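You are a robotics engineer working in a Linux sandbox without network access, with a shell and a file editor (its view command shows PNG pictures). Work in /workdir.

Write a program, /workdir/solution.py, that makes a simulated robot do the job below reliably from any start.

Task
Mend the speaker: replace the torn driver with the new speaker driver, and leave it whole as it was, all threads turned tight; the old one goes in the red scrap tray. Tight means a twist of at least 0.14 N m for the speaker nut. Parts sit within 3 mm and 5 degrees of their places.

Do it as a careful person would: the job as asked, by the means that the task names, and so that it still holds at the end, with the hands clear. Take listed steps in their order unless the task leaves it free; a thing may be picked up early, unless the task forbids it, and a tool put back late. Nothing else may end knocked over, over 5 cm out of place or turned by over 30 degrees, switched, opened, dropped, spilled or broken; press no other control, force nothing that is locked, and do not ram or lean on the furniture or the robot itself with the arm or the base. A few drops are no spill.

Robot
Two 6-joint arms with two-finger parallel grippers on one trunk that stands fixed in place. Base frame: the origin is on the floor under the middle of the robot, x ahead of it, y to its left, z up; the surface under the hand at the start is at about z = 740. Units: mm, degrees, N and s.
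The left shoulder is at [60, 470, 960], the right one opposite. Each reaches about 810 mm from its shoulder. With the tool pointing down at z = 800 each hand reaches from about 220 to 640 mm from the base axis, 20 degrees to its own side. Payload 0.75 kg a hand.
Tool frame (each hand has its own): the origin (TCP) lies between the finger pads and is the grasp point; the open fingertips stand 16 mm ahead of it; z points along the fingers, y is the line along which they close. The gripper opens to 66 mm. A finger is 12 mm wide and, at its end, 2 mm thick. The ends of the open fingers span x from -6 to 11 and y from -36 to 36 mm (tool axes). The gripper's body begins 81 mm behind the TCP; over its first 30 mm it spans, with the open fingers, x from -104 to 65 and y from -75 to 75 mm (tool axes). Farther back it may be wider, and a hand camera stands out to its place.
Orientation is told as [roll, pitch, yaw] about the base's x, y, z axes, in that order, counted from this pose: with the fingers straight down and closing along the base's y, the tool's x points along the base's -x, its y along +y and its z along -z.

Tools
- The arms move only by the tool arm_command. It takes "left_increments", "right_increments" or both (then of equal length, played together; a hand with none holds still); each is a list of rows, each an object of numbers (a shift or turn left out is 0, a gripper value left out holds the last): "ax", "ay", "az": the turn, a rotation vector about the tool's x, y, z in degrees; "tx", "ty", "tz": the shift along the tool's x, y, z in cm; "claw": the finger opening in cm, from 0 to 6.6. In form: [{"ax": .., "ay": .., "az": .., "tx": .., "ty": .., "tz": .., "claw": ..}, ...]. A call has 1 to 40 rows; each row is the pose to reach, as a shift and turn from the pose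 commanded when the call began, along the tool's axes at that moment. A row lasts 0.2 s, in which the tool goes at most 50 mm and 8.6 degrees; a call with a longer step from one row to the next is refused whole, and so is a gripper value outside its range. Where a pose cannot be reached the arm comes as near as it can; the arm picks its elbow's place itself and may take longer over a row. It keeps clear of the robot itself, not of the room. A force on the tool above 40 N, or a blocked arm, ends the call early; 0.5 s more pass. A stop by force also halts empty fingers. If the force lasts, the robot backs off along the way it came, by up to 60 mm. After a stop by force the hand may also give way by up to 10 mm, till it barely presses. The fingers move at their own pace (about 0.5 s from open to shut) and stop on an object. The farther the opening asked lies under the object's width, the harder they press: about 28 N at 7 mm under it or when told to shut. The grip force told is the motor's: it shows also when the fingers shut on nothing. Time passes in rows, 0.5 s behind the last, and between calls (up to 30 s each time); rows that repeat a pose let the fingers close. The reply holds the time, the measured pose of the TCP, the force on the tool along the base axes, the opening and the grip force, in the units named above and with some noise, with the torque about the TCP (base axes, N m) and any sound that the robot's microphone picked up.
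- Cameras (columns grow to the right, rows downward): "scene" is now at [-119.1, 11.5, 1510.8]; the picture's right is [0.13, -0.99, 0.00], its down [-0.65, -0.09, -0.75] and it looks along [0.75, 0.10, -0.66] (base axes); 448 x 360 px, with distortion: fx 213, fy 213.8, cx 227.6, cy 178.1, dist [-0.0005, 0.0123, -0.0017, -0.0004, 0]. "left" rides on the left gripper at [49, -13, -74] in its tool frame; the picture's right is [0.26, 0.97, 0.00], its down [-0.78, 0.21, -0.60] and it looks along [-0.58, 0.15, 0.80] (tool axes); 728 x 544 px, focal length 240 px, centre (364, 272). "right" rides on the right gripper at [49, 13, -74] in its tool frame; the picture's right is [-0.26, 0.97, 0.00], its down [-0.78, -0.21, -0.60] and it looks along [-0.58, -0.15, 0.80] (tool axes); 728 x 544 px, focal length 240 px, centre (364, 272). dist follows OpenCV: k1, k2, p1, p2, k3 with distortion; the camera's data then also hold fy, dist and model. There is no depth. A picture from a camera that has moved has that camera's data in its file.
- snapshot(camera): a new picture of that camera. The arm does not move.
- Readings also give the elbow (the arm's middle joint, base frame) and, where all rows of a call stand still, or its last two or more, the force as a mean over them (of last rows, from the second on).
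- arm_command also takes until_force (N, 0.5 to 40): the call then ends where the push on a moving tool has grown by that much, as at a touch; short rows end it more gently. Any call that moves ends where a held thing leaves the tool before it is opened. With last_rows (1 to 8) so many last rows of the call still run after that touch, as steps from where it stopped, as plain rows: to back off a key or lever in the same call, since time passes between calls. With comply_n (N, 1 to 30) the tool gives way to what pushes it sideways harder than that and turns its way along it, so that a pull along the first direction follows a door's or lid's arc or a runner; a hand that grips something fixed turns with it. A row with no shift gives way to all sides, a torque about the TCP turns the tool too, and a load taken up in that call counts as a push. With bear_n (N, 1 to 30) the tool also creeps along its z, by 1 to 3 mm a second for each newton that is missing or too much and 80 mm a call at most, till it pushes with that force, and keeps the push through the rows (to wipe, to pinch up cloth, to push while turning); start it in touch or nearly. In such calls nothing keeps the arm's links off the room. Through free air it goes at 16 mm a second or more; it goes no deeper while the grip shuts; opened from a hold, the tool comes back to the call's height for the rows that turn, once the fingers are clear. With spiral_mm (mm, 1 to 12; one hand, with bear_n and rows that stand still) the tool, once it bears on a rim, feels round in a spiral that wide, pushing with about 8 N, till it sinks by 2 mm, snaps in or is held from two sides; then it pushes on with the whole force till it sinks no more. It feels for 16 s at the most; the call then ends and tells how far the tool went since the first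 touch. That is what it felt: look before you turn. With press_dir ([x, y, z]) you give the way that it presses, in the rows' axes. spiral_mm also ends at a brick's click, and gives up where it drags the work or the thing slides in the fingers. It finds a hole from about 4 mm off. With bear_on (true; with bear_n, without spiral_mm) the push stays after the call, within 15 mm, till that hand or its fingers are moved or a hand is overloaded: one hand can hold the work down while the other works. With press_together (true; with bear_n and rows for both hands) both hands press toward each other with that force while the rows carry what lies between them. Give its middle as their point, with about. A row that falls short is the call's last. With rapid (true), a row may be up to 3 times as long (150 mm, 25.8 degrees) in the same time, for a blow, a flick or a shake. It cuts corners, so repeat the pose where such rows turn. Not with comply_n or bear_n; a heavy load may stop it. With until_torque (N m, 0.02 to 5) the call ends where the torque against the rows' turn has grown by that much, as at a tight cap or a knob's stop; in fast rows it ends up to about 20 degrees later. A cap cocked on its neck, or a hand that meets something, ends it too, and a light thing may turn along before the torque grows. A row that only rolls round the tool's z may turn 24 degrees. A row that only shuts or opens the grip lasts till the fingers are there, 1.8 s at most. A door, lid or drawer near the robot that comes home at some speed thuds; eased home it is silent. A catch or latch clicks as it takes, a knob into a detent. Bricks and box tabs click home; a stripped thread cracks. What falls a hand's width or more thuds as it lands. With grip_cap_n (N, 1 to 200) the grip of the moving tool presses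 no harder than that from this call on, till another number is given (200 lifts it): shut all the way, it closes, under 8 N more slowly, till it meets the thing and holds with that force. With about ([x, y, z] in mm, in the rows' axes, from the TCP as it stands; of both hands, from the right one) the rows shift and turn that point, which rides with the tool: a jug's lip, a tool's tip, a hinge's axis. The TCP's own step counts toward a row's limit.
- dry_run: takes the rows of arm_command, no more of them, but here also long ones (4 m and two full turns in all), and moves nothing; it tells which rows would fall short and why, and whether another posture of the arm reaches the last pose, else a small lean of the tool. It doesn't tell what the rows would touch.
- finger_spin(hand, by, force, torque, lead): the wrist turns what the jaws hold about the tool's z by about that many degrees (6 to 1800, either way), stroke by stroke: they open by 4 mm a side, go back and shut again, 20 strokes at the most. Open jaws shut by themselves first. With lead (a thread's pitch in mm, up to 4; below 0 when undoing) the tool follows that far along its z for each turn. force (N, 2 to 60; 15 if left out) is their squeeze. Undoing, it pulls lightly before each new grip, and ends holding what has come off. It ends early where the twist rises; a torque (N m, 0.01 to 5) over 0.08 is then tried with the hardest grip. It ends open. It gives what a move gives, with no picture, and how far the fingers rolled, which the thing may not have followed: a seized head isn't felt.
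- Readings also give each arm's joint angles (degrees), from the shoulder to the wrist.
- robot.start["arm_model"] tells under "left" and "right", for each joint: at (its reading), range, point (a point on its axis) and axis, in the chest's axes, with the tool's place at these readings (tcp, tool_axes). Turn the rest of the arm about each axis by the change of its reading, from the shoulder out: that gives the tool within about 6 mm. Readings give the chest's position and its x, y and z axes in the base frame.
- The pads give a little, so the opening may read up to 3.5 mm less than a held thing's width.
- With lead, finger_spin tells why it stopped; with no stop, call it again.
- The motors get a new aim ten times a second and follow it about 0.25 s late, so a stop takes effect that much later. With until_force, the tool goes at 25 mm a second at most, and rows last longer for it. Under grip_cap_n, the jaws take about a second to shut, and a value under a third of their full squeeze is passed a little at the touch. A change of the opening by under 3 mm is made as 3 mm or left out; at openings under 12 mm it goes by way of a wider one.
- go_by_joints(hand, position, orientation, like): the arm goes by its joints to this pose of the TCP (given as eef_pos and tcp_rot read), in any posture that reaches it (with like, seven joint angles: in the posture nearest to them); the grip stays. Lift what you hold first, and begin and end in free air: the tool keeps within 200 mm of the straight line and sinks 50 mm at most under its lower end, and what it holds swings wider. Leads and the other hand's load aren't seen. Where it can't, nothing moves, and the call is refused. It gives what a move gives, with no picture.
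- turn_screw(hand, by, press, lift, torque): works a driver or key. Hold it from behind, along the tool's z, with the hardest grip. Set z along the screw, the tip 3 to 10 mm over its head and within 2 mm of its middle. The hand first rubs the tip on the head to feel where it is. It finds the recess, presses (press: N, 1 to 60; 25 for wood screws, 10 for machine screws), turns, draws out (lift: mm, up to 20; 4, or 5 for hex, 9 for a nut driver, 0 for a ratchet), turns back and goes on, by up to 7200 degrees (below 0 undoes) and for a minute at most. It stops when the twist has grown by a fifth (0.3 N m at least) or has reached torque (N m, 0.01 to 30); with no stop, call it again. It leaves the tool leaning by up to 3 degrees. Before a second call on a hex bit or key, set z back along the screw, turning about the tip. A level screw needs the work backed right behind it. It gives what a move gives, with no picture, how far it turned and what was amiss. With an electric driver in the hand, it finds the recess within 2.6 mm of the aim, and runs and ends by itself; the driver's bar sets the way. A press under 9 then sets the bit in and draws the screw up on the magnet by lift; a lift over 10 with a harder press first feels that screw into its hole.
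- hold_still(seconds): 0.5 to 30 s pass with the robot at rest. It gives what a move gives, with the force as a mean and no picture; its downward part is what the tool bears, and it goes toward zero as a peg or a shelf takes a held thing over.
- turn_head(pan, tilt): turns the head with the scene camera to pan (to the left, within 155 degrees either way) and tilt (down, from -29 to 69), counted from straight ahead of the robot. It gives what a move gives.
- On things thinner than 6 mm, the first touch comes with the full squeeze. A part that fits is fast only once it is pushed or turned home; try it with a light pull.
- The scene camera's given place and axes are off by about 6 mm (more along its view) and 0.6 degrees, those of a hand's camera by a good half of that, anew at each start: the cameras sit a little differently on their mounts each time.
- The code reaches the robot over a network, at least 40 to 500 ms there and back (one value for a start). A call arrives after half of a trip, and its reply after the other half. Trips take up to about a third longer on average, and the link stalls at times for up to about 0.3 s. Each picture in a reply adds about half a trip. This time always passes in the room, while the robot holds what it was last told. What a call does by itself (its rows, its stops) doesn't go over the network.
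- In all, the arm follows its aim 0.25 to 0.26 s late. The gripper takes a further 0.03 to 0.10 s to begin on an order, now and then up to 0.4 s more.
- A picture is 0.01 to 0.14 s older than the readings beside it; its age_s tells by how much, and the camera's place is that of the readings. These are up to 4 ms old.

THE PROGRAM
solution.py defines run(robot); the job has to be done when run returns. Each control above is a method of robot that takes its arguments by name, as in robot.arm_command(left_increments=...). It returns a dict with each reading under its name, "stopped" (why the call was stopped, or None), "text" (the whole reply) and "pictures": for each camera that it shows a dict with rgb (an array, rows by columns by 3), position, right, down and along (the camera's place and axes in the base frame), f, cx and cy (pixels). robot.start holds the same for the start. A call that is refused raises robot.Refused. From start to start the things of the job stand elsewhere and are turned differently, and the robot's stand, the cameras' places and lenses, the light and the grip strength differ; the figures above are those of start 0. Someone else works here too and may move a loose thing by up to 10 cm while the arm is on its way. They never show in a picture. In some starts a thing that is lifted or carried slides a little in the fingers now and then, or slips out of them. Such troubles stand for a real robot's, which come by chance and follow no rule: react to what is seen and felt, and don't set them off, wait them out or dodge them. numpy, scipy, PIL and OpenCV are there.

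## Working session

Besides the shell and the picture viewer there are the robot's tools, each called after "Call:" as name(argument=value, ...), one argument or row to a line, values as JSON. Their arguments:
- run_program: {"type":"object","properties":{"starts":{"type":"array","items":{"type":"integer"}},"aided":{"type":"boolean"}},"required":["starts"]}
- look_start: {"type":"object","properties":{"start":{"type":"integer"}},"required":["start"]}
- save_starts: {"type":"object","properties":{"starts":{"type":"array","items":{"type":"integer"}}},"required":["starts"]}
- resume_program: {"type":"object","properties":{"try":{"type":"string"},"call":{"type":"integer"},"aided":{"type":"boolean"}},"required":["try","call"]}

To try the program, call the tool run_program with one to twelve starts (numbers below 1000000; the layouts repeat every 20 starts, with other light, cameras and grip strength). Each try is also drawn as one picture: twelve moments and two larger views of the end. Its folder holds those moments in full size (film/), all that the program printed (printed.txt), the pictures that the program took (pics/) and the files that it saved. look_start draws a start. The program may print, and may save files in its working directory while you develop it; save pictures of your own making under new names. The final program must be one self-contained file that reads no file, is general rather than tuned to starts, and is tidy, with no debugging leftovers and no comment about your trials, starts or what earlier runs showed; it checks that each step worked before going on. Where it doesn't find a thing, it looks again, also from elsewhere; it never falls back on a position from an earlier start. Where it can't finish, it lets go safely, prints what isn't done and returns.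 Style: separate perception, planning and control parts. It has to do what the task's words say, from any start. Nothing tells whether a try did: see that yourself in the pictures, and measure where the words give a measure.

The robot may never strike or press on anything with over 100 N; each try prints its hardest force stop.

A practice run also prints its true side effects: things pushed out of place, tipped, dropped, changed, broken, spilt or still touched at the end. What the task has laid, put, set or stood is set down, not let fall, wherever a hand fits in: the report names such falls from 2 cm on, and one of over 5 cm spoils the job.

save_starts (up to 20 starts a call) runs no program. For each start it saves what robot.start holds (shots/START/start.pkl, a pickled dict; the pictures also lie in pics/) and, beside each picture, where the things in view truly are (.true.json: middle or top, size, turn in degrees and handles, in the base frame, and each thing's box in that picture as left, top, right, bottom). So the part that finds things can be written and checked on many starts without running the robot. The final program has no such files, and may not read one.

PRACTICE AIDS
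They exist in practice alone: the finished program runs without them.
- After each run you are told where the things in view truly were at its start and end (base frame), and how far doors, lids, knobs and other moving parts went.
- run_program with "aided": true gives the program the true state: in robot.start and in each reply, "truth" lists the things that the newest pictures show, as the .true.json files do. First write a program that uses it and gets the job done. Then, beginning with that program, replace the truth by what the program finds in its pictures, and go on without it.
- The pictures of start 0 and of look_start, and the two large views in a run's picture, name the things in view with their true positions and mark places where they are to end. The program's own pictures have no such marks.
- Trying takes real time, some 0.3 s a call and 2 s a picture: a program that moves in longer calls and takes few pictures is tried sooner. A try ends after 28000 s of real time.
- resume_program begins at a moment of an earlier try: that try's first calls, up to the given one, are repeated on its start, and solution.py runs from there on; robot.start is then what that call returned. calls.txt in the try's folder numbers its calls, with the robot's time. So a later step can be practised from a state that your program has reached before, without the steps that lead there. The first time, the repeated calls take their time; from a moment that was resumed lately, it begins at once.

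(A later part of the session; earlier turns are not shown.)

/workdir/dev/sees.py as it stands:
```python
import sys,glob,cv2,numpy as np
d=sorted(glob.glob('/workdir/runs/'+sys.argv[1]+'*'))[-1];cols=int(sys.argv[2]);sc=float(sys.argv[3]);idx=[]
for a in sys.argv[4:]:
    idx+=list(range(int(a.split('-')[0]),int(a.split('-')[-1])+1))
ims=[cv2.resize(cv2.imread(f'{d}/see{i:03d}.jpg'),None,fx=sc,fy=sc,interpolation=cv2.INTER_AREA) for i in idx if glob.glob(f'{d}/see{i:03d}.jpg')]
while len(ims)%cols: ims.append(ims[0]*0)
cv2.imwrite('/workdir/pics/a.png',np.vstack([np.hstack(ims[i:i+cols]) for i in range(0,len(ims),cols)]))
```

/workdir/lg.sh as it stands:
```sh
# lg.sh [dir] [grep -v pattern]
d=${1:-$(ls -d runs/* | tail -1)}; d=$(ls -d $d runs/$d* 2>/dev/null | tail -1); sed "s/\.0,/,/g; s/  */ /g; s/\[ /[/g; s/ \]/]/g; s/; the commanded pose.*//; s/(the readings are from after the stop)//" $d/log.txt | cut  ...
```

```bash
cd /workdir; sh lg.sh 026 | sed -n '/==== STEP 9 /,/==== STEP 11 /p' | cut -c1-230 | head -220 | tail -130
```

```text
 l #433 t=1157.7 n=18 p=[354.1 106.4 851.3] q6=139 lag=[0.1 -0.1 -0. -0.1 -0.1 0.1] F=[0.4 -0.4 -1.5] T=[-0.01 0.06 0.01] w=45.2 <body 357.0 106.0 789.0 y-87.0 t0> <clamp 356.0 105.0 840.0 y-88.0 t1>
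 settle [0.1 -0.5 0.1 -0.1 -0.1 0.1]
 l #434 t=1164.0 n=28 p=[355.8 106. 837.8] q6=139 lag=[0.1 -0.2 0.1 0.1 0.2 -0.] F=[2.8 -2.8 -0.4] T=[0.08 0.04 0.08] w=45.2 <body 357.0 106.0 789.0 y-87.0 t0> <clamp 358.0 105.0 827.0 y-88.0 t1>
STAGE 18.0 [1.5 0.1 10.4 -0.1 -0.1 0.2] true [-1.1 -0.9 11.5] yaw -88.0 tilt 1 body [357, 106, 789.0] -87.0 0
 l #435 t=1170.2 n=28 p=[355.6 106.1 827.] q6=139 lag=[0.1 0.2 -0. 0. -0.1 -0.1] F=[0.5 -0.1 -0.1] T=[0.01 0.06 0.04] w=45.2 <body 357.0 106.0 789.0 y-87.0 t0> <clamp 357.0 105.0 816.0 y-87.0 t1>
STAGE 6 [1.3 0.1 -0.4 -0.2 -0.2 0.3] true [-1. 0.1 0.5] yaw -87.0 tilt 1 body [357, 106, 789.0] -87.0 0
 l #436 t=1171.2 n=2 p=[355.4 106.3 827.] q6=139 lag=[-0. 0. 0. 0.1 -0.1 0.] F=[0.6 1.1 -0.6] T=[-0.04 -0.07 0.01] w=62.3 <body 357.0 106.0 789.0 y-87.0 t0> <clamp 357.0 105.0 815.0 y-87.0 t0>
 l #437 t=1172.3 n=3 p=[354.9 107.5 847.2] q6=139 lag=[0. -1. -0.1 -0.1 -0.3 0.5] F=[-0.1 0.5 -2.8] T=[-0.1 -0.02 -0.02] w=62.3 <body 357.0 106.0 789.0 y-87.0 t0> <clamp 357.0 105.0 815.0 y-87.0 t0>
 l #438 t=1173.7 n=1 p=[355.3 108.9 857.6] q6=141 lag=[0.4 0.6 -0.2 -0.2 -0.2 0.5] F=[-3.6 5. 0.7] T=[-0.05 0.01 0.01] w=65.9 <body 357.0 106.0 789.0 y-87.0 t0> <clamp 357.0 105.0 815.0 y-87.0 t0>
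SEE 94 l speaker n=116 share=0.98 step [0.2 0. -0.7 0.5 -0.2 0.2] surprise 2
 at [355.7 106.4 750.] 92.2 off [1.1 0.3 -0.6 -3.8 1.4 2.] err [-1.3 0.4] -0.8
SEE 95 l clamp plate n=116 share=0.98 part [0. -0.1 -0.3 -0.5 -0.4 -0.]
==== STEP 10 screwing the first nut tight call 439 real 1461 cpu 51
 l #440 t=1181.0 n=28 p=[321.6 259.3 840.] q6=6 lag=[-0.3 1.4 0. -0.6 -0.3 0.3] F=[0.3 -1.4 2.1] T=[0.07 0.05 0.01] w=65.9 <body 357.0 106.0 789.0 y-87.0 t0> <nut 275.0 241.0 756.0 y-72.0 t0> <nut 323.0 259.0 756.0 y-34.0 t0>
SEE 96 l nut n=29 share=1.00 step [-0.1 2.7 -1.4 0.2 -0.2 -0.] surprise 2
 at [323.2 260.9 750.] 90.3 off [1.1 0.3 -0.8 -3.7 1.5 2.] err [0.2 1.9] 0.0
 l #442 t=1182.8 n=3 p=[324.3 260.5 790.9] q6=6 lag=[-0.1 1.5 0.1 -0.7 -0.2 0.8] F=[0.8 -2.1 2.] T=[-0.02 0.04 0.04] w=65.9 <body 357.0 106.0 789.0 y-87.0 t0> <nut 275.0 241.0 756.0 y-72.0 t0> <nut 323.0 259.0 756.0 y-34.0 t0>
SEE 97 l nut n=30 share=0.93 step [-0.7 0.3 0.3 0.1 -0.1 -0.1] surprise 2
 at [322.6 261.1 750.] 90.3 off [1.1 0.4 -0.8 -3.6 1.6 2.] err [-0.4 2.1] 0.0
 l #444 t=1187.3 n=18 p=[323.3 260.1 788.7] q6=7 lag=[-0.1 0.2 0.1 0.1 -0. 0.2] F=[0.5 -0.8 -1.3] T=[0.05 0.03 0.01] w=65.9 <body 357.0 106.0 789.0 y-87.0 t0> <nut 275.0 241.0 756.0 y-72.0 t0> <nut 323.0 259.0 756.0 y-34.0 t0>
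 settle [-0.7 1. -1.7 0.2 0.2 0.3]
 l #445 t=1191.6 n=18 p=[322.8 261.4 787.9] q6=7 lag=[0. 0.1 0. 0.2 -0.2 -0.] F=[-0.9 0. 0.3] T=[0.01 0. 0.01] w=65.9 <body 357.0 106.0 789.0 y-87.0 t0> <nut 275.0 241.0 756.0 y-72.0 t0> <nut 323.0 259.0 756.0 y-34.0 t0>
 settle [-0.3 -0.3 -0.9 -0.1 0. 0.1]
 l #446 t=1192.8 n=3 p=[322.6 260.8 767.2] q6=6 lag=[0.1 0.5 0.3 -0.2 -0.2 0.2] F=[0.6 0.8 2.2] T=[0.06 0.01 0.02] w=38.0 <body 357.0 106.0 789.0 y-87.0 t0> <nut 275.0 241.0 756.0 y-72.0 t0> <nut 323.0 259.0 756.0 y-34.0 t0>
 l #447 t=1194.0 n=2 p=[322.7 259.8 766.9] q6=7 lag=[0. 0.5 0.3 -0.3 0.1 0.2] F=[1.7 -1.1 5.] T=[0.13 0.1 -0.01] w=20.7 <body 357.0 106.0 789.0 y-87.0 t0> <nut 275.0 241.0 756.0 y-72.0 t0> <nut 324.0 258.0 756.0 y-34.0 t0>
 l #448 t=1199.1 n=22 p=[322.6 259.1 780.9] q6=6 lag=[-0. -0. 0. -0.3 0. 0.3] F=[0.3 -0.5 -0.7] T=[0.03 0.06 0.07] w=20.7 <body 357.0 106.0 789.0 y-87.0 t0> <nut 275.0 241.0 756.0 y-72.0 t0> <nut 324.0 257.0 770.0 y-34.0 t0>
SEE 98 l nut n=26 share=0.73 held [0.5 -0.1 -0.9 0.1 0.5 -0.]
 l #450 t=1206.9 n=31 p=[360.7 37.3 849.6] q6=146 lag=[0.4 0.1 0.7 0.4 -0.4 0.2] F=[0.3 -0.3 0.8] T=[0.01 0.03 -0.02] w=20.7 <body 357.0 106.0 789.0 y-87.0 t0> <nut 275.0 241.0 756.0 y-72.0 t0> <nut 363.0 35.0 838.0 y88.0 t1>
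SEE 99 l nut n=26 share=0.65 held [-0.5 0. 0.4 0.4 -2.1 0.]
SEE 100 l speaker n=124 share=0.85 step [-0.1 1.1 -0.6 0.5 -0.2 0.1] surprise 1
 at [355.6 105.6 750.] 92.3 off [1.1 0.3 -0.9 -3.5 1.5 2.] err [-1.4 -0.4] -0.7
 l #452 t=1212.3 n=18 p=[357.5 38.4 844.8] q6=145 lag=[-0.1 -0.7 -0.2 0.3 0. -0.] F=[0.5 -1.1 -1.3] T=[-0.01 -0.11 0.04] w=20.7 <body 357.0 106.0 789.0 y-88.0 t0> <nut 275.0 241.0 756.0 y-72.0 t0> <nut 359.0 37.0 833.0 y88.0 t1>
 settle [1. -2. 6.8 -0.8 -0.3 0.1]
 l #453 t=1216.7 n=19 p=[358.8 37.2 852.8] q6=145 lag=[0.1 0.2 -0.2 0.1 -0. 0.] F=[-0.9 1.5 -1.5] T=[-0.02 -0.04 0.01] w=20.7 <body 357.0 106.0 789.0 y-88.0 t0> <nut 275.0 241.0 756.0 y-72.0 t0> <nut 360.0 35.0 841.0 y88.0 t1>
 settle [-0.4 -0.8 -1.2 -0. 0.1 0.]
 l #454 t=1220.9 n=18 p=[358.4 38.1 850.4] q6=145 lag=[0.1 -0.1 -0.1 0.1 -0.2 -0.1] F=[-3.4 3.7 -1.3] T=[0. -0.05 0.06] w=20.7 <body 357.0 106.0 789.0 y-88.0 t0> <nut 275.0 241.0 756.0 y-72.0 t0> <nut 360.0 36.0 839.0 y88.0 t1>
 settle [-0. -1.7 1.2 -0.4 -0.1 -0.1]
 l #455 t=1225.1 n=18 p=[358.4 35.3 854.] q6=145 lag=[0. 0. 0.3 -0.2 -0.3 0.1] F=[-3.3 5.4 -0.1] T=[-0.07 -0.01 0.] w=20.7 <body 357.0 106.0 789.0 y-88.0 t0> <nut 275.0 241.0 756.0 y-72.0 t0> <nut 360.0 33.0 842.0 y88.0 t2>
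 settle [0.1 1.1 -2.4 0.2 -0.1 0.]
 l #456 t=1231.9 n=30 p=[359.6 33.6 846.1] q6=145 lag=[-0.1 0.7 0.1 0. 0.3 -0.1] F=[1.2 -1.5 4.] T=[0.08 0.02 0.02] w=20.7 <body 357.0 106.0 789.0 y-88.0 t0> <nut 275.0 241.0 756.0 y-72.0 t0> <nut 361.0 32.0 835.0 y87.0 t1>
STAGE 4.0 [1.2 -2.8 4.5 -0.9 -0.7 0.] true [-4.1 -1.4 9.] yaw 87.0 tilt 1 body [357, 106, 789.0] -88.0 0
 l #457 t=1236.5 n=20 p=[359.1 36.4 856.1] q6=145 lag=[0.1 0.1 0.1 0. -0.2 0.1] F=[-4. 5.2 -1.1] T=[-0.07 -0.08 0.02] w=20.7 <body 357.0 106.0 789.0 y-88.0 t0> <nut 275.0 241.0 756.0 y-72.0 t0> <nut 361.0 35.0 845.0 y87.0 t2>
 l #458 t=1237.4 n=1 p=[359. 36.3 852.4] q6=145 lag=[0.4 0.4 0.5 -0. -0.3 0.1] F=[-2.1 4.8 0.6] T=[0.08 -0.02 -0.08] w=20.7 <body 357.0 106.0 789.0 y-88.0 t0> <nut 275.0 241.0 756.0 y-72.0 t0> <nut 361.0 34.0 841.0 y87.0 t2>
SEE 101 l nut n=26 share=0.62 held [-0.9 0. 0.4 0.2 -2. 0.]
SEE 102 l speaker n=119 share=0.87 step [-0.3 0.5 0.2 0.3 -0.2 -0.5] surprise 1
 at [355.1 105.6 750.] 91.8 off [1.1 0.3 -0.9 -3.5 1.5 2.] err [-1.9 -0.4] -0.2
 l #460 t=1242.5 n=18 p=[356.6 37.1 849.8] q6=144 lag=[-0. -0.3 -0. 0.1 -0.3 -0.1] F=[-0.2 0.5 -1.6] T=[-0.03 -0.05 0.] w=20.7 <body 357.0 106.0 789.0 y-88.0 t0> <nut 275.0 241.0 756.0 y-72.0 t0> <nut 358.0 35.0 839.0 y87.0 t1>
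 settle [0.8 -1.1 2.3 -0.4 -0.3 -0.]
 l #461 t=1246.8 n=18 p=[358.2 34.8 855.] q6=143 lag=[0. 0.3 0. -0.1 0.2 0.] F=[-1.7 2.2 -1.3] T=[-0.02 -0.07 0.04] w=20.7 <body 357.0 106.0 789.0 y-88.0 t0> <nut 275.0 241.0 756.0 y-72.0 t0> <nut 360.0 33.0 844.0 y87.0 t1>
 settle [-0.8 1.2 -3. 0.5 0.3 -0.]
 l #462 t=1251.0 n=18 p=[357.2 37.6 851.] q6=144 lag=[0. 0.1 -0.4 0.2 0.1 -0.2] F=[1.3 -0.7 -1.3] T=[0.04 0. 0.] w=20.7 <body 357.0 106.0 789.0 y-88.0 t0> <nut 275.0 241.0 756.0 y-72.0 t0> <nut 359.0 36.0 840.0 y87.0 t1>
 settle [0.2 -1.6 1.1 -0.2 0. -0.1]
 l #463 t=1255.2 n=18 p=[357.8 36.8 853.7] q6=144 lag=[0. 0.3 -0.3 0.1 0.1 -0.1] F=[-1.6 0.8 -1.1] T=[-0.01 -0.07 -0.01] w=20.7 <body 357.0 106.0 789.0 y-88.0 t0> <nut 275.0 241.0 756.0 y-72.0 t0> <nut 360.0 35.0 842.0 y87.0 t1>
 settle [-0.4 -0.8 -1.6 0.1 0.1 -0.1]
 l #464 t=1261.6 n=29 p=[358.6 32.3 845.8] q6=143 lag=[-0.1 0.5 0.3 -0.2 0.2 0.1] F=[-0.1 -0.2 2.9] T=[-0.04 -0.07 0.06] w=20.7 <body 357.0 106.0 789.0 y-88.0 t0> <nut 275.0 241.0 756.0 y-72.0 t0> <nut 360.0 30.0 835.0 y86.0 t1>
STAGE 4.0 [1.1 -3.7 3.8 -1. -0.5 -0.1] true [-6.1 -0.3 9.] yaw 86.0 tilt 1 body [357, 106, 789.0] -88.0 0
 l #465 t=1266.3 n=20 p=[357.7 34.9 853.7] q6=143 lag=[-0. -0.3 0.3 -0.1 -0.1 0.1] F=[1.6 -2.8 -0.8] T=[0.08 0.03 0.01] w=20.7 <body 357.0 106.0 789.0 y-88.0 t0> <nut 275.0 241.0 756.0 y-72.0 t0> <nut 359.0 33.0 842.0 y86.0 t1>
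 l #466 t=1267.1 n=1 p=[358.2 33.9 853.7] q6=143 lag=[-0.1 -1. 0.6 -0.2 -0. 0.4] F=[4.1 -6. -2.1] T=[0.04 0.04 -0.07] w=20.7 <body 357.0 106.0 789.0 y-88.0 t0> <nut 275.0 241.0 756.0 y-72.0 t0> <nut 360.0 32.0 842.0 y86.0 t1>
SEE 103 l nut n=27 share=0.63 held [-0.4 0.1 0.6 -0.1 -1.1 -0.]
SEE 104 l speaker n=124 share=0.87 step [-0.1 0.4 0.6 0.2 -0.1 -0.1] surprise 1
 at [354.8 105.6 750.] 91.8 off [1.1 0.3 -0.9 -3.4 1.5 2.] err [-2.2 -0.4] -0.2
 l #468 t=1272.4 n=18 p=[358.3 35.9 852.8] q6=143 lag=[-0. 0.2 -0.4 -0.1 0.4 0.3] F=[-3. 3. 0.3] T=[0.07 -0.01 0.03] w=20.7 <body 357.0 106.0 789.0 y-88.0 t0> <nut 275.0 241.0 756.0 y-72.0 t0> <nut 360.0 34.0 842.0 y86.0 t1>
 settle [0.5 0.1 -0.1 0.2 0.1 0.3]
 l #469 t=1278.7 n=28 p=[360.6 33.3 845.7] q6=143 lag=[0. 0.2 0.8 -0.1 -0.4 -0.1] F=[-1.3 2.3 2.3] T=[-0.05 -0.06 -0.03] w=20.7 <body 357.0 106.0 789.0 y-88.0 t0> <nut 275.0 241.0 756.0 y-72.0 t0> <nut 362.0 31.0 835.0 y86.0 t1>
STAGE 4.0 [1.9 -2.7 3. -0.6 -0.2 0.2] true [-5.1 -2.4 9.] yaw 86.0 tilt 1 body [357, 106, 789.0] -88.0 0
 l #470 t=1283.5 n=21 p=[358.6 36.6 852.6] q6=143 lag=[-0. -0.3 0.1 0.1 -0.2 -0.4] F=[-1.2 1.8 -1.8] T=[0. -0.07 0.05] w=20.7 <body 357.0 106.0 789.0 y-88.0 t0> <nut 275.0 241.0 756.0 y-72.0 t0> <nut 361.0 35.0 842.0 y86.0 t1>
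 l #471 t=1284.2 n=1 p=[357.6 35.1 855.3] q6=143 lag=[0.3 -0.8 0.3 0. -0.1 -0.6] F=[5.3 -6.4 -1.3] T=[0.1 -0.02 0.01] w=20.7 <body 357.0 106.0 789.0 y-88.0 t0> <nut 275.0 241.0 756.0 y-72.0 t0> <nut 360.0 33.0 844.0 y86.0 t1>
SEE 105 l nut n=27 share=0.59 held [-0.2 0.1 0.1 -0.1 -0.5 -0.]
SEE 106 l speaker n=120 share=0.88 step [-0. -0.2 0.6 0.2 -0.1 -0.] surprise 1
 at [354.7 105.2 750.] 91.8 off [1.1 0.3 -0.8 -3.4 1.4 2.] err [-2.3 -0.8] -0.2
 l #473 t=1289.6 n=18 p=[356.9 36.9 850.6] q6=143 lag=[0.2 -0.5 0.3 0.1 -0.4 -0.2] F=[-2.3 3.4 -2.] T=[-0.02 -0.07 0.03] w=20.7 <body 357.0 106.0 789.0 y-88.0 t0> <nut 275.0 241.0 756.0 y-72.0 t0> <nut 359.0 35.0 840.0 y86.0 t2>
 settle [-1.3 -1.3 2.1 -0.4 -0.3 -0.3]
 l #474 t=1293.8 n=18 p=[354.9 33.5 852.9] q6=143 lag=[-0.2 -0. 0. 0.1 0.4 -0.3] F=[2.7 -5.7 -1.7] T=[0.09 -0.03 0.04] w=20.7 <body 357.0 106.0 789.0 y-88.0 t0> <nut 275.0 241.0 756.0 y-72.0 t0> <nut 357.0 31.0 842.0 y86.0 t1>
 settle [0.7 2.1 -0.3 0.3 0.3 -0.1]
 l #475 t=1298.0 n=18 p=[355.6 34.7 853.8] q6=143 lag=[-0.1 0.1 0.1 0. 0.1 0.] F=[0.7 -0.9 -0.7] T=[0. -0.09 0.08] w=20.7 <body 357.0 106.0 789.0 y-88.0 t0> <nut 275.0 241.0 756.0 y-72.0 t0> <nut 358.0 33.0 843.0 y86.0 t1>
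 settle [0. 0.9 -1.2 0.2 0.1 0.1]
 l #476 t=1302.2 n=18 p=[354.5 35.5 852.2] q6=143 lag=[-0.1 -0. -0.1 -0.1 -0. 0.1] F=[0.8 -1. -0.4] T=[0.09 0. 0.05] w=20.7 <body 357.0 106.0 789.0 y-88.0 t0> <nut 275.0 241.0 756.0 y-72.0 t0> <nut 356.0 33.0 841.0 y86.0 t1>
 settle [1.1 0.1 0.4 -0. -0.2 0.1]
 l #477 t=1308.4 n=28 p=[357. 33.6 845.4] q6=143 lag=[0. 0.5 0.1 -0.1 0.2 0.1] F=[0.8 -0.9 2.9] T=[0.05 0.06 0.] w=20.7 <body 357.0 106.0 789.0 y-88.0 t0> <nut 275.0 241.0 756.0 y-72.0 t0> <nut 359.0 31.0 835.0 y86.0 t1>
STAGE 4.0 [1.4 -2. 2.7 -0.8 -0.4 0.] true [-5. 0.6 9.] yaw 86.0 tilt 1 body [357, 106, 789.0] -88.0 0
 l #478 t=1313.4 n=21 p=[355.5 36.4 855.6] q6=143 lag=[0.1 0.2 -0.2 -0.1 -0. 0.2] F=[1.1 -0.1 -0.9] T=[0.05 -0.03 0.] w=20.7 <body 357.0 106.0 789.0 y-88.0 t0> <nut 275.0 241.0 756.0 y-72.0 t0> <nut 357.0 34.0 845.0 y85.0 t2>
 l #479 t=1314.2 n=1 p=[357. 36.3 855.3] q6=143 lag=[-0.3 1.1 -0.8 -0.1 0.6 0.4] F=[-1.6 1.4 0.7] T=[-0.03 0. 0.01] w=20.7 <body 357.0 106.0 789.0 y-88.0 t0> <nut 275.0 241.0 756.0 y-72.0 t0> <nut 359.0 34.0 845.0 y85.0 t1>
SEE 107 l nut n=27 share=0.63 held [-0.3 0.1 0.2 -0. -0.5 -0.]
SEE 108 l speaker n=119 share=0.87 step [-0.6 2.4 -0.2 0.6 0.1 0.] surprise 5
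 at [354.3 106.5 750.] 91.8 off [1.1 0.3 -0.9 -3.4 1.4 2.] err [-2.7 0.5] -0.2
 l #481 t=1319.2 n=18 p=[357.5 37.4 854.8] q6=143 lag=[0. 0.1 0.2 -0.1 -0. -0.] F=[0.5 -1. -0.5] T=[-0.07 -0.07 0.] w=20.7 <body 357.0 106.0 789.0 y-88.0 t0> <nut 275.0 241.0 756.0 y-72.0 t0> <nut 359.0 35.0 844.0 y86.0 t1>
 settle [-0.6 0.9 -1.8 0.3 0.1 -0.1]
 l #482 t=1323.5 n=18 p=[356.7 37.6 852.1] q6=143 lag=[-0.1 -0.2 0.1 0. -0. 0.1] F=[1.3 -2.5 -0.8] T=[-0.04 -0.05 0.02] w=20.7 <body 357.0 106.0 789.0 y-88.0 t0> <nut 275.0 241.0 756.0 y-72.0 t0> <nut 358.0 36.0 841.0 y85.0 t1>
 settle [0.2 0.7 0.8 -0. -0. 0.1]
 l #483 t=1327.7 n=18 p=[356.3 38.4 854.8] q6=143 lag=[-0. 0.3 -0.3 -0. 0.1 0.] F=[-0.3 0.3 -0.4] T=[-0.01 -0.04 0.07] w=20.7 <body 357.0 106.0 789.0 y-88.0 t0> <nut 275.0 241.0 756.0 y-72.0 t0> <nut 358.0 37.0 844.0 y85.0 t1>
 settle [0.6 -0.1 -1.9 0.2 0.1 0.]
 l #484 t=1331.8 n=18 p=[356.8 39.4 851.8] q6=143 lag=[0. -0.1 -0.2 0.1 -0. 0.] F=[1.8 -3.6 -0.5] T=[0.06 0.01 -0.01] w=20.7 <body 357.0 106.0 789.0 y-88.0 t0> <nut 275.0 241.0 756.0 y-72.0 t0> <nut 358.0 38.0 841.0 y85.0 t2>
 settle [0.1 -1.1 1.1 -0.2 -0. 0.]
 l #485 t=1337.9 n=27 p=[356.1 38. 841.5] q6=143 lag=[-0.1 0.2 -0. -0. -0.2 -0.2] F=[-0.9 1.2 0.6] T=[0.06 0. 0.01] w=20.5 <body 356.0 106.0 789.0 y-89.0 t0> <nut 275.0 241.0 756.0 y-72.0 t0> <nut 358.0 36.0 831.0 y85.0 t1>
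STAGE 4.0 [-0.8 -0.2 -1.4 0. 0. 0.1] true [-0. -0.8 5.] yaw 85.0 tilt 1 body [356, 106, 789.0] -89.0 0
 l #486 t=1339.0 n=3 p=[356.2 38. 841.4] q6=143 lag=[-0.1 0.5 0.2 -0. -0.2 -0.1] F=[0.1 -1.1 3.8] T=[0.09 0.06 0.02] w=20.5 <body 356.0 106.0 789.0 y-89.0 t0> <nut 275.0 241.0 756.0 y-72.0 t0> <nut 358.0 36.0 831.0 y85.0 t1>
 l #487 t=1342.4 n=14 p=[354.5 38.3 840.5] q6=-159 lag=[-0.1 0.5 -0. -0.3 -0.2 -1.] F=[-2.7 1.5 -1.] T=[0.1 0.04 0.09] w=20.5 <body 355.0 106.0 790.0 y-89.0 t0> <nut 275.0 241.0 756.0 y-72.0 t0> <nut 356.0 37.0 831.0 y135.0 t0>
 l #488 t=1343.6 n=3 p=[354.7 38.2 840.5] q6=-160 lag=[-0.2 0.1 -0.1 -0. -0.3 -0.2] F=[-0.6 -0.8 -0.5] T=[0.29 0. 0.11] w=20.5 <body 355.0 106.0 790.0 y-89.0 t0> <nut 275.0 241.0 756.0 y-72.0 t0> <nut 356.0 37.0 831.0 y134.0 t0>
 l #489 t=1344.8 n=2 p=[354.6 38.3 840.6] q6=-160 lag=[-0.2 0.2 -0.1 -0. -0.4 -0.2] F=[-2.5 2.5 0.] T=[0.01 -0.07 0.04] w=32.7 <body 355.0 106.0 789.0 y-89.0 t0> <nut 275.0 241.0 756.0 y-72.0 t0> <nut 356.0 36.0 830.0 y134.0 t0>
 l #490 t=1348.2 n=14 p=[356.2 36.7 841.7] q6=159 lag=[-0.2 0.2 0.1 0. -0.1 0.8] F=[0.4 -0.9 1.] T=[0.07 -0.03 -0.09] w=32.7 <body 355.0 106.0 789.0 y-89.0 t0> <nut 275.0 241.0 756.0 y-72.0 t0> <nut 356.0 36.0 830.0 y134.0 t0>
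 l #491 t=1349.6 n=2 p=[355. 36.5 841.6] q6=159 lag=[-0.2 0.2 0.2 -0.2 -0.2 0.6] F=[-0.6 -1.5 0.7] T=[0. -0.02 -0.03] w=21.1 <body 355.0 106.0 790.0 y-90.0 t0> <nut 275.0 241.0 756.0 y-72.0 t0> <nut 356.0 36.0 830.0 y132.0 t1>
 l #492 t=1355.0 n=14 p=[355.4 37.4 842.] q6=-159 lag=[-0.1 0.2 0.2 -0.2 -0.5 -0.8] F=[-4.6 2.8 -0.2] T=[0.01 0.01 0.08] w=21.1 {'until_torque': 0.07} <body 355.0 106.0 790.0 y-90.0 t1> <nut 275.0 241.0 756.0 y-72.0 t0> <nut 355.0
 l #493 t=1356.2 n=2 p=[355.6 36.8 842.1] q6=-160 lag=[-0.1 0.3 0.1 -0.2 -0.3 -0.] F=[-1.6 2.9 0.5] T=[-0.03 -0.01 0.02] w=33.1 <body 355.0 105.0 789.0 y-90.0 t0> <nut 275.0 241.0 756.0 y-72.0 t0> <nut 355.0 35.0 829.0 y165.0 t0>
 l #494 t=1359.6 n=14 p=[356.4 36.7 842.] q6=159 lag=[-0.1 0.3 0.1 -0.1 -0.1 0.7] F=[1.8 -2.5 -0.4] T=[0.03 -0.01 -0.1] w=33.1 <body 355.0 105.0 789.0 y-90.0 t0> <nut 275.0 241.0 756.0 y-72.0 t0> <nut 355.0 35.0 829.0 y165.0 t0>
 l #495 t=1360.8 n=2 p=[356. 36.5 841.7] q6=160 lag=[-0.2 0.3 0.1 -0. -0.1 0.1] F=[-0.3 -0.7 -0.2] T=[-0.04 -0.04 -0.06] w=21.1 <body 356.0 105.0 790.0 y-90.0 t2> <nut 275.0 241.0 756.0 y-72.0 t0> <nut 357.0 35.0 830.0 y165.0 t2>
 l #496 t=1367.4 n=14 p=[355.7 37.1 841.6] q6=-159 lag=[-0.1 0.2 0.2 -0.2 -0.4 -0.8] F=[-4. 3. 0.7] T=[0.09 0. 0.08] w=21.1 {'until_torque': 0.07} <body 355.0 105.0 790.0 y-89.0 t1> <nut 275.0 241.0 756.0 y-72.0 t0> <nut 356.0 36.
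 l #497 t=1368.6 n=2 p=[356.1 37.2 843.3] q6=-160 lag=[-0.1 0.3 0.6 -0. -1. -0.3] F=[-3.8 4.9 0.1] T=[-0.06 0.03 0.12] w=33.1 <body 355.0 105.0 789.0 y-89.0 t0> <nut 275.0 241.0 756.0 y-72.0 t0> <nut 356.0 35.0 829.0 y-165.0 t0>
 l #498 t=1372.0 n=14 p=[357.7 36.1 841.9] q6=159 lag=[-0.1 0.3 0.3 0.1 0. 0.7] F=[-0.5 0.1 0.5] T=[-0.05 0.01 -0.01] w=33.1 <body 355.0 105.0 789.0 y-89.0 t0> <nut 275.0 241.0 756.0 y-72.0 t0> <nut 356.0 35.0 829.0 y-165.0 t0>
 l #499 t=1373.3 n=2 p=[356.6 35.8 842.1] q6=160 lag=[-0.2 0.3 0.3 0. -0.1 0.4] F=[-2.5 2.2 0.] T=[-0.05 -0.26 -0.02] w=21.1 <body 356.0 105.0 790.0 y-89.0 t1> <nut 275.0 241.0 756.0 y-72.0 t0> <nut 358.0 35.0 829.0 y-165.0 t1>
 l #500 t=1379.9 n=14 p=[356.1 36.2 840.7] q6=-159 lag=[-0.1 0.2 0.1 -0.2 -0. -0.6] F=[-1.6 -0.7 1.2] T=[0.12 -0.08 0.08] w=21.1 {'until_torque': 0.07} <body 356.0 105.0 790.0 y-89.0 t0> <nut 275.0 241.0 756.0 y-72.0 t0> <nut 357.
 l #501 t=1381.1 n=2 p=[356.1 36.7 840.7] q6=-160 lag=[-0.1 0.3 0.1 -0.1 -0.2 -0.2] F=[-1.2 2. 0.6] T=[-0.02 0.01 0.02] w=33.1 <body 356.0 104.0 789.0 y-89.0 t0> <nut 275.0 241.0 756.0 y-72.0 t0> <nut 356.0 34.0 828.0 y-136.0 t0>
 l #502 t=1384.5 n=14 p=[356.8 36.9 840.7] q6=159 lag=[-0.1 0.3 0.1 -0. -0.1 0.8] F=[-0.8 -0.3 -0.2] T=[-0.08 -0.02 -0.07] w=33.1 <body 356.0 104.0 789.0 y-89.0 t0> <nut 275.0 241.0 756.0 y-72.0 t0> <nut 356.0 34.0 828.0 y-136.0 t
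 l #503 t=1385.9 n=2 p=[356.3 36.8 840.6] q6=160 lag=[-0.1 0.3 0.2 -0. -0.2 0.5] F=[-0.2 0. 1.2] T=[0.04 -0.05 -0.04] w=21.1 <body 356.0 104.0 790.0 y-89.0 t1> <nut 275.0 241.0 756.0 y-72.0 t0> <nut 358.0 34.0 828.0 y-136.0 t1>
 l #504 t=1391.7 n=14 p=[355.9 36.1 839.9] q6=-159 lag=[-0.1 0.3 0. -0.3 0.1 -0.8] F=[1. -1.3 0.] T=[0.13 0.05 0.03] w=21.3 {'until_torque': 0.07} <body 356.0 104.0 789.0 y-89.0 t0> <nut 275.0 241.0 756.0 y-72.0 t0> <nut 357.0 34.
 l #505 t=1392.9 n=2 p=[356.1 36.2 839.9] q6=-160 lag=[-0.1 0.3 0.1 -0.2 -0. -0.2] F=[-0.5 0.2 -0.4] T=[-0.09 0. 0.08] w=33.2 <body 356.0 104.0 789.0 y-89.0 t0> <nut 275.0 241.0 756.0 y-72.0 t0> <nut 357.0 34.0 827.0 y-106.0 t0>
 l #506 t=1396.5 n=14 p=[356.3 37.6 839.7] q6=160 lag=[-0.1 0.3 0.2 0. -0.4 0.4] F=[-3. 4.1 0.6] T=[-0.06 -0.03 -0.04] w=33.2 <body 356.0 104.0 789.0 y-89.0 t0> <nut 275.0 241.0 756.0 y-72.0 t0> <nut 357.0 34.0 827.0 y-106.0 t0>
 l #507 t=1397.9 n=2 p=[356. 37.6 839.9] q6=160 lag=[-0.1 0.3 0.3 -0. -0.6 0.3] F=[-0.6 0.6 2.4] T=[0.12 0. -0.03] w=21.3 <body 357.0 104.0 790.0 y-89.0 t1> <nut 275.0 241.0 756.0 y-72.0 t0> <nut 358.0 34.0 827.0 y-106.0 t1>
 l #508 t=1404.1 n=14 p=[353.9 36.6 839.7] q6=-160 lag=[-0.3 0.2 0.3 -0.1 -0.7 -0.5] F=[-3.9 3.7 0.6] T=[0.07 0. 0.15] w=21.3 {'until_torque': 0.07} <body 356.0 104.0 789.0 y-89.0 t0> <nut 275.0 241.0 756.0 y-72.0 t0> <nut 356.0 3
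 l #509 t=1405.3 n=2 p=[356.1 36.6 839.8] q6=-160 lag=[-0.1 0.3 0.3 -0.2 -0.4 -0.1] F=[-1.3 1.1 0.6] T=[0.07 0.01 0.03] w=33.2 <body 356.0 104.0 789.0 y-89.0 t0> <nut 275.0 241.0 756.0 y-72.0 t0> <nut 356.0 34.0 826.0 y-76.0 t0>
 l #510 t=1408.7 n=14 p=[356.5 36.7 839.7] q6=159 lag=[-0.1 0.3 0.3 -0.1 -0.4 0.8] F=[-0.8 1.5 0.3] T=[-0.06 0.01 -0.05] w=33.2 <body 356.0 104.0 789.0 y-89.0 t0> <nut 275.0 241.0 756.0 y-72.0 t0> <nut 356.0 34.0 826.0 y-76.0 t0>
 l #511 t=1410.0 n=2 p=[355.8 36.9 839.7] q6=160 lag=[-0.1 0.3 0.3 -0.1 -0.6 0.5] F=[-1.6 2.2 0.3] T=[-0.05 -0.03 -0.06] w=21.1 <body 356.0 104.0 790.0 y-89.0 t1> <nut 275.0 241.0 756.0 y-72.0 t0> <nut 358.0 34.0 827.0 y-76.0 t1>
 l #512 t=1415.8 n=14 p=[353.9 36.2 839.2] q6=-159 lag=[-0.3 0.3 0.2 -0.2 -0.5 -0.8] F=[-2.1 2.6 -0.3] T=[0.06 -0.03 0.09] w=21.3 {'until_torque': 0.07} <body 356.0 104.0 789.0 y-90.0 t0> <nut 275.0 241.0 756.0 y-72.0 t0> <nut 356
 l #513 t=1416.8 n=2 p=[356.2 35.4 839.1] q6=-160 lag=[-0.2 0.3 0.2 -0. -0. -0.1] F=[-0.3 -0.6 0.5] T=[0.07 0.02 0.01] w=33.2 <body 356.0 104.0 789.0 y-90.0 t0> <nut 275.0 241.0 756.0 y-72.0 t0> <nut 356.0 34.0 826.0 y-46.0 t0>
 l #514 t=1420.2 n=14 p=[358.1 36.7 839.8] q6=159 lag=[0.1 0.3 0.4 -0.2 -0.2 1.] F=[-1.1 1.8 0.5] T=[-0.02 0.05 -0.04] w=33.2 <body 356.0 104.0 789.0 y-90.0 t0> <nut 275.0 241.0 756.0 y-72.0 t0> <nut 356.0 34.0 826.0 y-46.0 t0>
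 l #515 t=1421.6 n=2 p=[357.2 35.8 839.8] q6=159 lag=[0. 0.3 0.4 -0.4 -0.3 0.7] F=[-0.4 -0.8 3.] T=[0.08 -0.01 -0.05] w=21.1 <body 357.0 104.0 790.0 y-90.0 t2> <nut 275.0 241.0 756.0 y-72.0 t0> <nut 358.0 34.0 826.0 y-46.0 t2>
 l #516 t=1428.2 n=14 p=[356.2 35.9 838.9] q6=-159 lag=[-0.2 0.3 0.2 -0.1 -0.1 -0.6] F=[1.6 -1.8 -0.2] T=[0.2 0.01 0.1] w=21.1 {'until_torque': 0.07} <body 357.0 104.0 790.0 y-89.0 t0> <nut 275.0 241.0 756.0 y-72.0 t0> <nut 358.0 
 l #517 t=1429.4 n=2 p=[356.2 35.4 838.8] q6=-160 lag=[-0.2 0.3 0.2 -0.1 0.1 -0.3] F=[0.8 -2.3 1.6] T=[0.04 0.07 0.03] w=33.1 <body 357.0 104.0 789.0 y-89.0 t0> <nut 275.0 241.0 756.0 y-72.0 t0> <nut 358.0 34.0 825.0 y-16.0 t0>
 l #518 t=1432.8 n=14 p=[359.5 37.8 839.4] q6=159 lag=[0.2 0.2 0.5 0. -0.4 0.9] F=[1.1 -0.6 0.7] T=[0. 0.03 -0.05] w=33.1 <body 357.0 104.0 789.0 y-89.0 t0> <nut 275.0 241.0 756.0 y-72.0 t0> <nut 358.0 34.0 825.0 y-16.0 t0>
 l #519 t=1434.2 n=2 p=[357.9 36.5 839.3] q6=160 lag=[0. 0.2 0.5 -0.1 -0.4 0.2] F=[-0.7 -0.5 1.6] T=[0.06 -0.02 -0.06] w=21.1 <body 358.0 104.0 790.0 y-89.0 t2> <nut 275.0 241.0 756.0 y-72.0 t0> <nut 360.0 34.0 826.0 y-17.0 t2>
 l #520 t=1440.0 n=14 p=[355.8 36.1 839.] q6=-159 lag=[-0.2 0.3 0.4 -0. -0.4 -0.8] F=[0.3 0.1 0.3] T=[0.04 -0.02 0.15] w=21.1 {'until_torque': 0.07} <body 357.0 103.0 789.0 y-89.0 t0> <nut 275.0 241.0 756.0 y-72.0 t0> <nut 358.0 3
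```

```bash
cd /workdir; ls runs/026_start12 | head -30; ls runs/026_start12/film; cat runs/026_start12/printed.txt | tail -30
```

```text
calls.txt
ck03.pkl
ck04.pkl
ck05.pkl
ck06.pkl
ck07.pkl
ck08.pkl
ck09.pkl
ck10.pkl
film
film.png
log.txt
pics
printed.txt
see017.jpg
see018.jpg
see019.jpg
see020.jpg
see021.jpg
see022.jpg
see023.jpg
see024.jpg
see025.jpg
see026.jpg
see027.jpg
see028.jpg
see029.jpg
see030.jpg
see031.jpg
see032.jpg
00_0s.png
01_62s.png
02_105s.png
03_170s.png
04_240s.png
05_371s.png
06_517s.png
07_763s.png
08_899s.png
09_1116s.png
10_1313s.png
11_1603s.png
Stopped, as the speaker was not where it had been. Not done: screwing the first nut tight; screwing the second nut tight; pressing the grille on; putting the speaker back; drawing the hands back.
```

```bash
cd /workdir; sh lg.sh 026 | sed -n '/#520 /,/#548 /p' | sed 's/<nut 275[^>]*>//; s/lag=\[[^]]*\]//' | cut -c1-200 | head -34; python3 dev/sees.py 026 2 0.9 94 100 108 109
```

```text
 l #520 t=1440.0 n=14 p=[355.8 36.1 839.] q6=-159  F=[0.3 0.1 0.3] T=[0.04 -0.02 0.15] w=21.1 {'until_torque': 0.07} <body 357.0 103.0 789.0 y-89.0 t0>  <nut 358.0 33.0 824.0 y15.0 t0>
 l #521 t=1441.1 n=2 p=[355.9 36.2 839.] q6=-160  F=[-0.5 -0.1 -0.2] T=[-0.08 0.02 0.09] w=33.1 <body 357.0 103.0 789.0 y-89.0 t0>  <nut 358.0 33.0 824.0 y14.0 t0>
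 l #522 t=1444.6 n=14 p=[358.5 37.5 839.3] q6=159  F=[-0.1 0.2 -0.3] T=[0. -0.02 -0.09] w=33.1 <body 357.0 103.0 789.0 y-89.0 t0>  <nut 358.0 33.0 824.0 y14.0 t0>
 l #523 t=1446.0 n=2 p=[357.4 36.6 839.3] q6=160  F=[-3.6 3.2 1.2] T=[-0.03 -0.23 -0.06] w=21.1 <body 358.0 103.0 790.0 y-89.0 t1>  <nut 360.0 33.0 825.0 y14.0 t1>
 l #524 t=1451.4 n=14 p=[354.7 35.6 838.9] q6=-159  F=[-1. 0.2 3.2] T=[0.15 0.14 0.07] w=21.1 {'until_torque': 0.07} <body 356.0 103.0 789.0 y-90.0 t0>  <nut 356.0 33.0 824.0 y45.0 t0>
 l #525 t=1452.4 n=2 p=[355.9 36.7 838.8] q6=-160  F=[-2.2 3.1 1.8] T=[0.04 0.07 0.02] w=33.1 <body 356.0 103.0 789.0 y-90.0 t0>  <nut 356.0 33.0 824.0 y45.0 t0>
 l #526 t=1455.9 n=14 p=[358.9 38.7 838.8] q6=159  F=[-0.1 0.7 0.7] T=[0.05 -0.03 -0.06] w=33.1 <body 356.0 103.0 789.0 y-90.0 t0>  <nut 356.0 33.0 824.0 y76.0 t0>
 l #527 t=1457.0 n=2 p=[356.9 37. 839.4] q6=160  F=[-1.8 2.1 0.5] T=[-0.05 -0.12 -0.1] w=21.1 <body 358.0 103.0 790.0 y-90.0 t2>  <nut 359.0 33.0 824.0 y76.0 t2>
 l #528 t=1463.6 n=14 p=[354.5 35.6 839.] q6=-145  F=[-1.2 1.6 1.2] T=[0.03 -0.15 -0.23] w=21.1 {'until_torque': 0.07} stopped in row 14 (left hand): the torque grew by the amount asked <body 357.0 10
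 l #529 t=1464.8 n=2 p=[355. 34.5 839.] q6=-144  F=[1.8 -2.4 -0.4] T=[0.09 -0.02 -0.07] w=33.1 <body 357.0 103.0 789.0 y-89.0 t0>  <nut 358.0 33.0 823.0 y118.0 t0>
 l #530 t=1467.5 n=11 p=[354.9 34.6 839.] q6=100  F=[0.8 -0.8 0.1] T=[0.04 0.01 -0.05] w=33.1 <body 357.0 103.0 789.0 y-89.0 t0>  <nut 358.0 33.0 823.0 y118.0 t0>
 l #531 t=1468.8 n=2 p=[355.1 34.2 839.] q6=100  F=[-0.9 0.8 0.5] T=[-0.02 -0.09 -0.07] w=20.7 <body 357.0 103.0 789.0 y-89.0 t0>  <nut 358.0 33.0 823.0 y118.0 t0>
 l #532 t=1469.5 n=1 p=[355. 34.2 839.] q6=99  F=[-1.6 0.3 0.3] T=[0.06 0.12 0.16] w=20.7 <body 357.0 103.0 789.0 y-89.0 t0>  <nut 358.0 33.0 823.0 y118.0 t0>
 l #533 t=1470.3 n=1 p=[354.4 34.1 839.] q6=97  F=[-1.2 -0.6 1.4] T=[0.05 0.05 0.12] w=20.5 <body 357.0 103.0 790.0 y-89.0 t1>  <nut 357.0 33.0 823.0 y118.0 t1>
 l #534 t=1471.1 n=1 p=[354.3 34.1 839.] q6=96  F=[0. 0. 1.1] T=[0.09 0.27 0.21] w=20.5 <body 357.0 103.0 790.0 y-89.0 t1>  <nut 357.0 33.0 823.0 y117.0 t1>
 l #535 t=1471.9 n=1 p=[354.3 34.1 839.] q6=94  F=[-0.3 0. 2.2] T=[0.09 0.22 0.26] w=20.5 <body 357.0 103.0 790.0 y-89.0 t1>  <nut 357.0 33.0 823.0 y116.0 t1>
 l #536 t=1472.8 n=1 p=[354.3 34.2 838.9] q6=92  F=[1.7 -1.3 3.] T=[0.06 0.23 0.17] w=20.5 <body 357.0 103.0 790.0 y-89.0 t1>  <nut 357.0 33.0 823.0 y115.0 t1>
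 l #537 t=1473.6 n=1 p=[354.2 34.3 838.9] q6=90  F=[0.9 -2.3 2.2] T=[0.12 0.18 0.19] w=20.5 <body 357.0 103.0 790.0 y-89.0 t1>  <nut 357.0 33.0 823.0 y113.0 t1>
 l #538 t=1474.4 n=1 p=[354. 34.3 839.] q6=88  F=[-0.5 0.6 1.4] T=[0.11 0.18 0.16] w=20.5 <body 357.0 103.0 790.0 y-89.0 t1>  <nut 357.0 33.0 823.0 y111.0 t1>
 l #539 t=1475.2 n=1 p=[353.6 34.4 838.9] q6=86  F=[0.1 -3.1 0.5] T=[0.07 0.13 0.16] w=20.5 <body 356.0 103.0 790.0 y-89.0 t1>  <nut 356.0 33.0 823.0 y109.0 t1>
 l #540 t=1475.9 n=1 p=[353.3 34.5 839.] q6=84  F=[-0.4 -1.1 1.3] T=[0.1 0.18 0.15] w=20.5 <body 356.0 103.0 790.0 y-89.0 t1>  <nut 356.0 33.0 823.0 y107.0 t1>
 l #541 t=1476.7 n=1 p=[353.2 34.3 839.4] q6=82  F=[-0.6 -1.1 0.3] T=[0.16 0.18 0.16] w=20.5 <body 356.0 103.0 790.0 y-89.0 t2>  <nut 356.0 33.0 823.0 y105.0 t2>
 l #542 t=1477.5 n=1 p=[353.2 34.2 839.4] q6=79  F=[2. -2.1 3.4] T=[0.35 0.27 0.15] w=20.5 <body 356.0 103.0 790.0 y-89.0 t2>  <nut 356.0 33.0 823.0 y103.0 t2>
 l #543 t=1478.2 n=1 p=[353. 34.4 839.5] q6=78  F=[-2.3 1.2 0.6] T=[0.13 0.1 0.19] w=20.5 <body 356.0 103.0 790.0 y-89.0 t2>  <nut 356.0 33.0 823.0 y102.0 t2>
 l #544 t=1479.0 n=1 p=[353.3 34.4 839.3] q6=75  F=[0.7 -2.2 3.1] T=[0.37 0.19 0.23] w=20.5 <body 356.0 103.0 790.0 y-89.0 t2>  <nut 356.0 33.0 823.0 y100.0 t2>
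 l #545 t=1479.8 n=1 p=[353.3 34.5 839.4] q6=74  F=[-0.1 -2.7 1.6] T=[0.17 0.23 0.22] w=20.5 <body 356.0 103.0 790.0 y-89.0 t2>  <nut 356.0 33.0 823.0 y99.0 t2>
 l #546 t=1480.8 n=2 p=[353.5 35.5 839.2] q6=74  F=[-0.3 3.2 -0.8] T=[-0.08 -0.02 0.] w=37.4 <body 357.0 103.0 789.0 y-89.0 t0>  <nut 358.0 33.0 823.0 y99.0 t0>
 l #547 t=1482.2 n=4 p=[352.4 38.3 859.1] q6=76  F=[0.5 -1. -2.5] T=[-0.09 0.02 -0.06] w=37.4 <body 357.0 103.0 789.0 y-89.0 t0>  <nut 358.0 33.0 823.0 y99.0 t0>
 l #548 t=1485.4 n=13 p=[356.5 39. 865.2] q6=146  F=[-3.5 5.9 -0.1] T=[0. 0. -0.07] w=65.5 <body 357.0 103.0 789.0 y-89.0 t0>  <nut 358.0 33.0 823.0 y99.0 t0>
```

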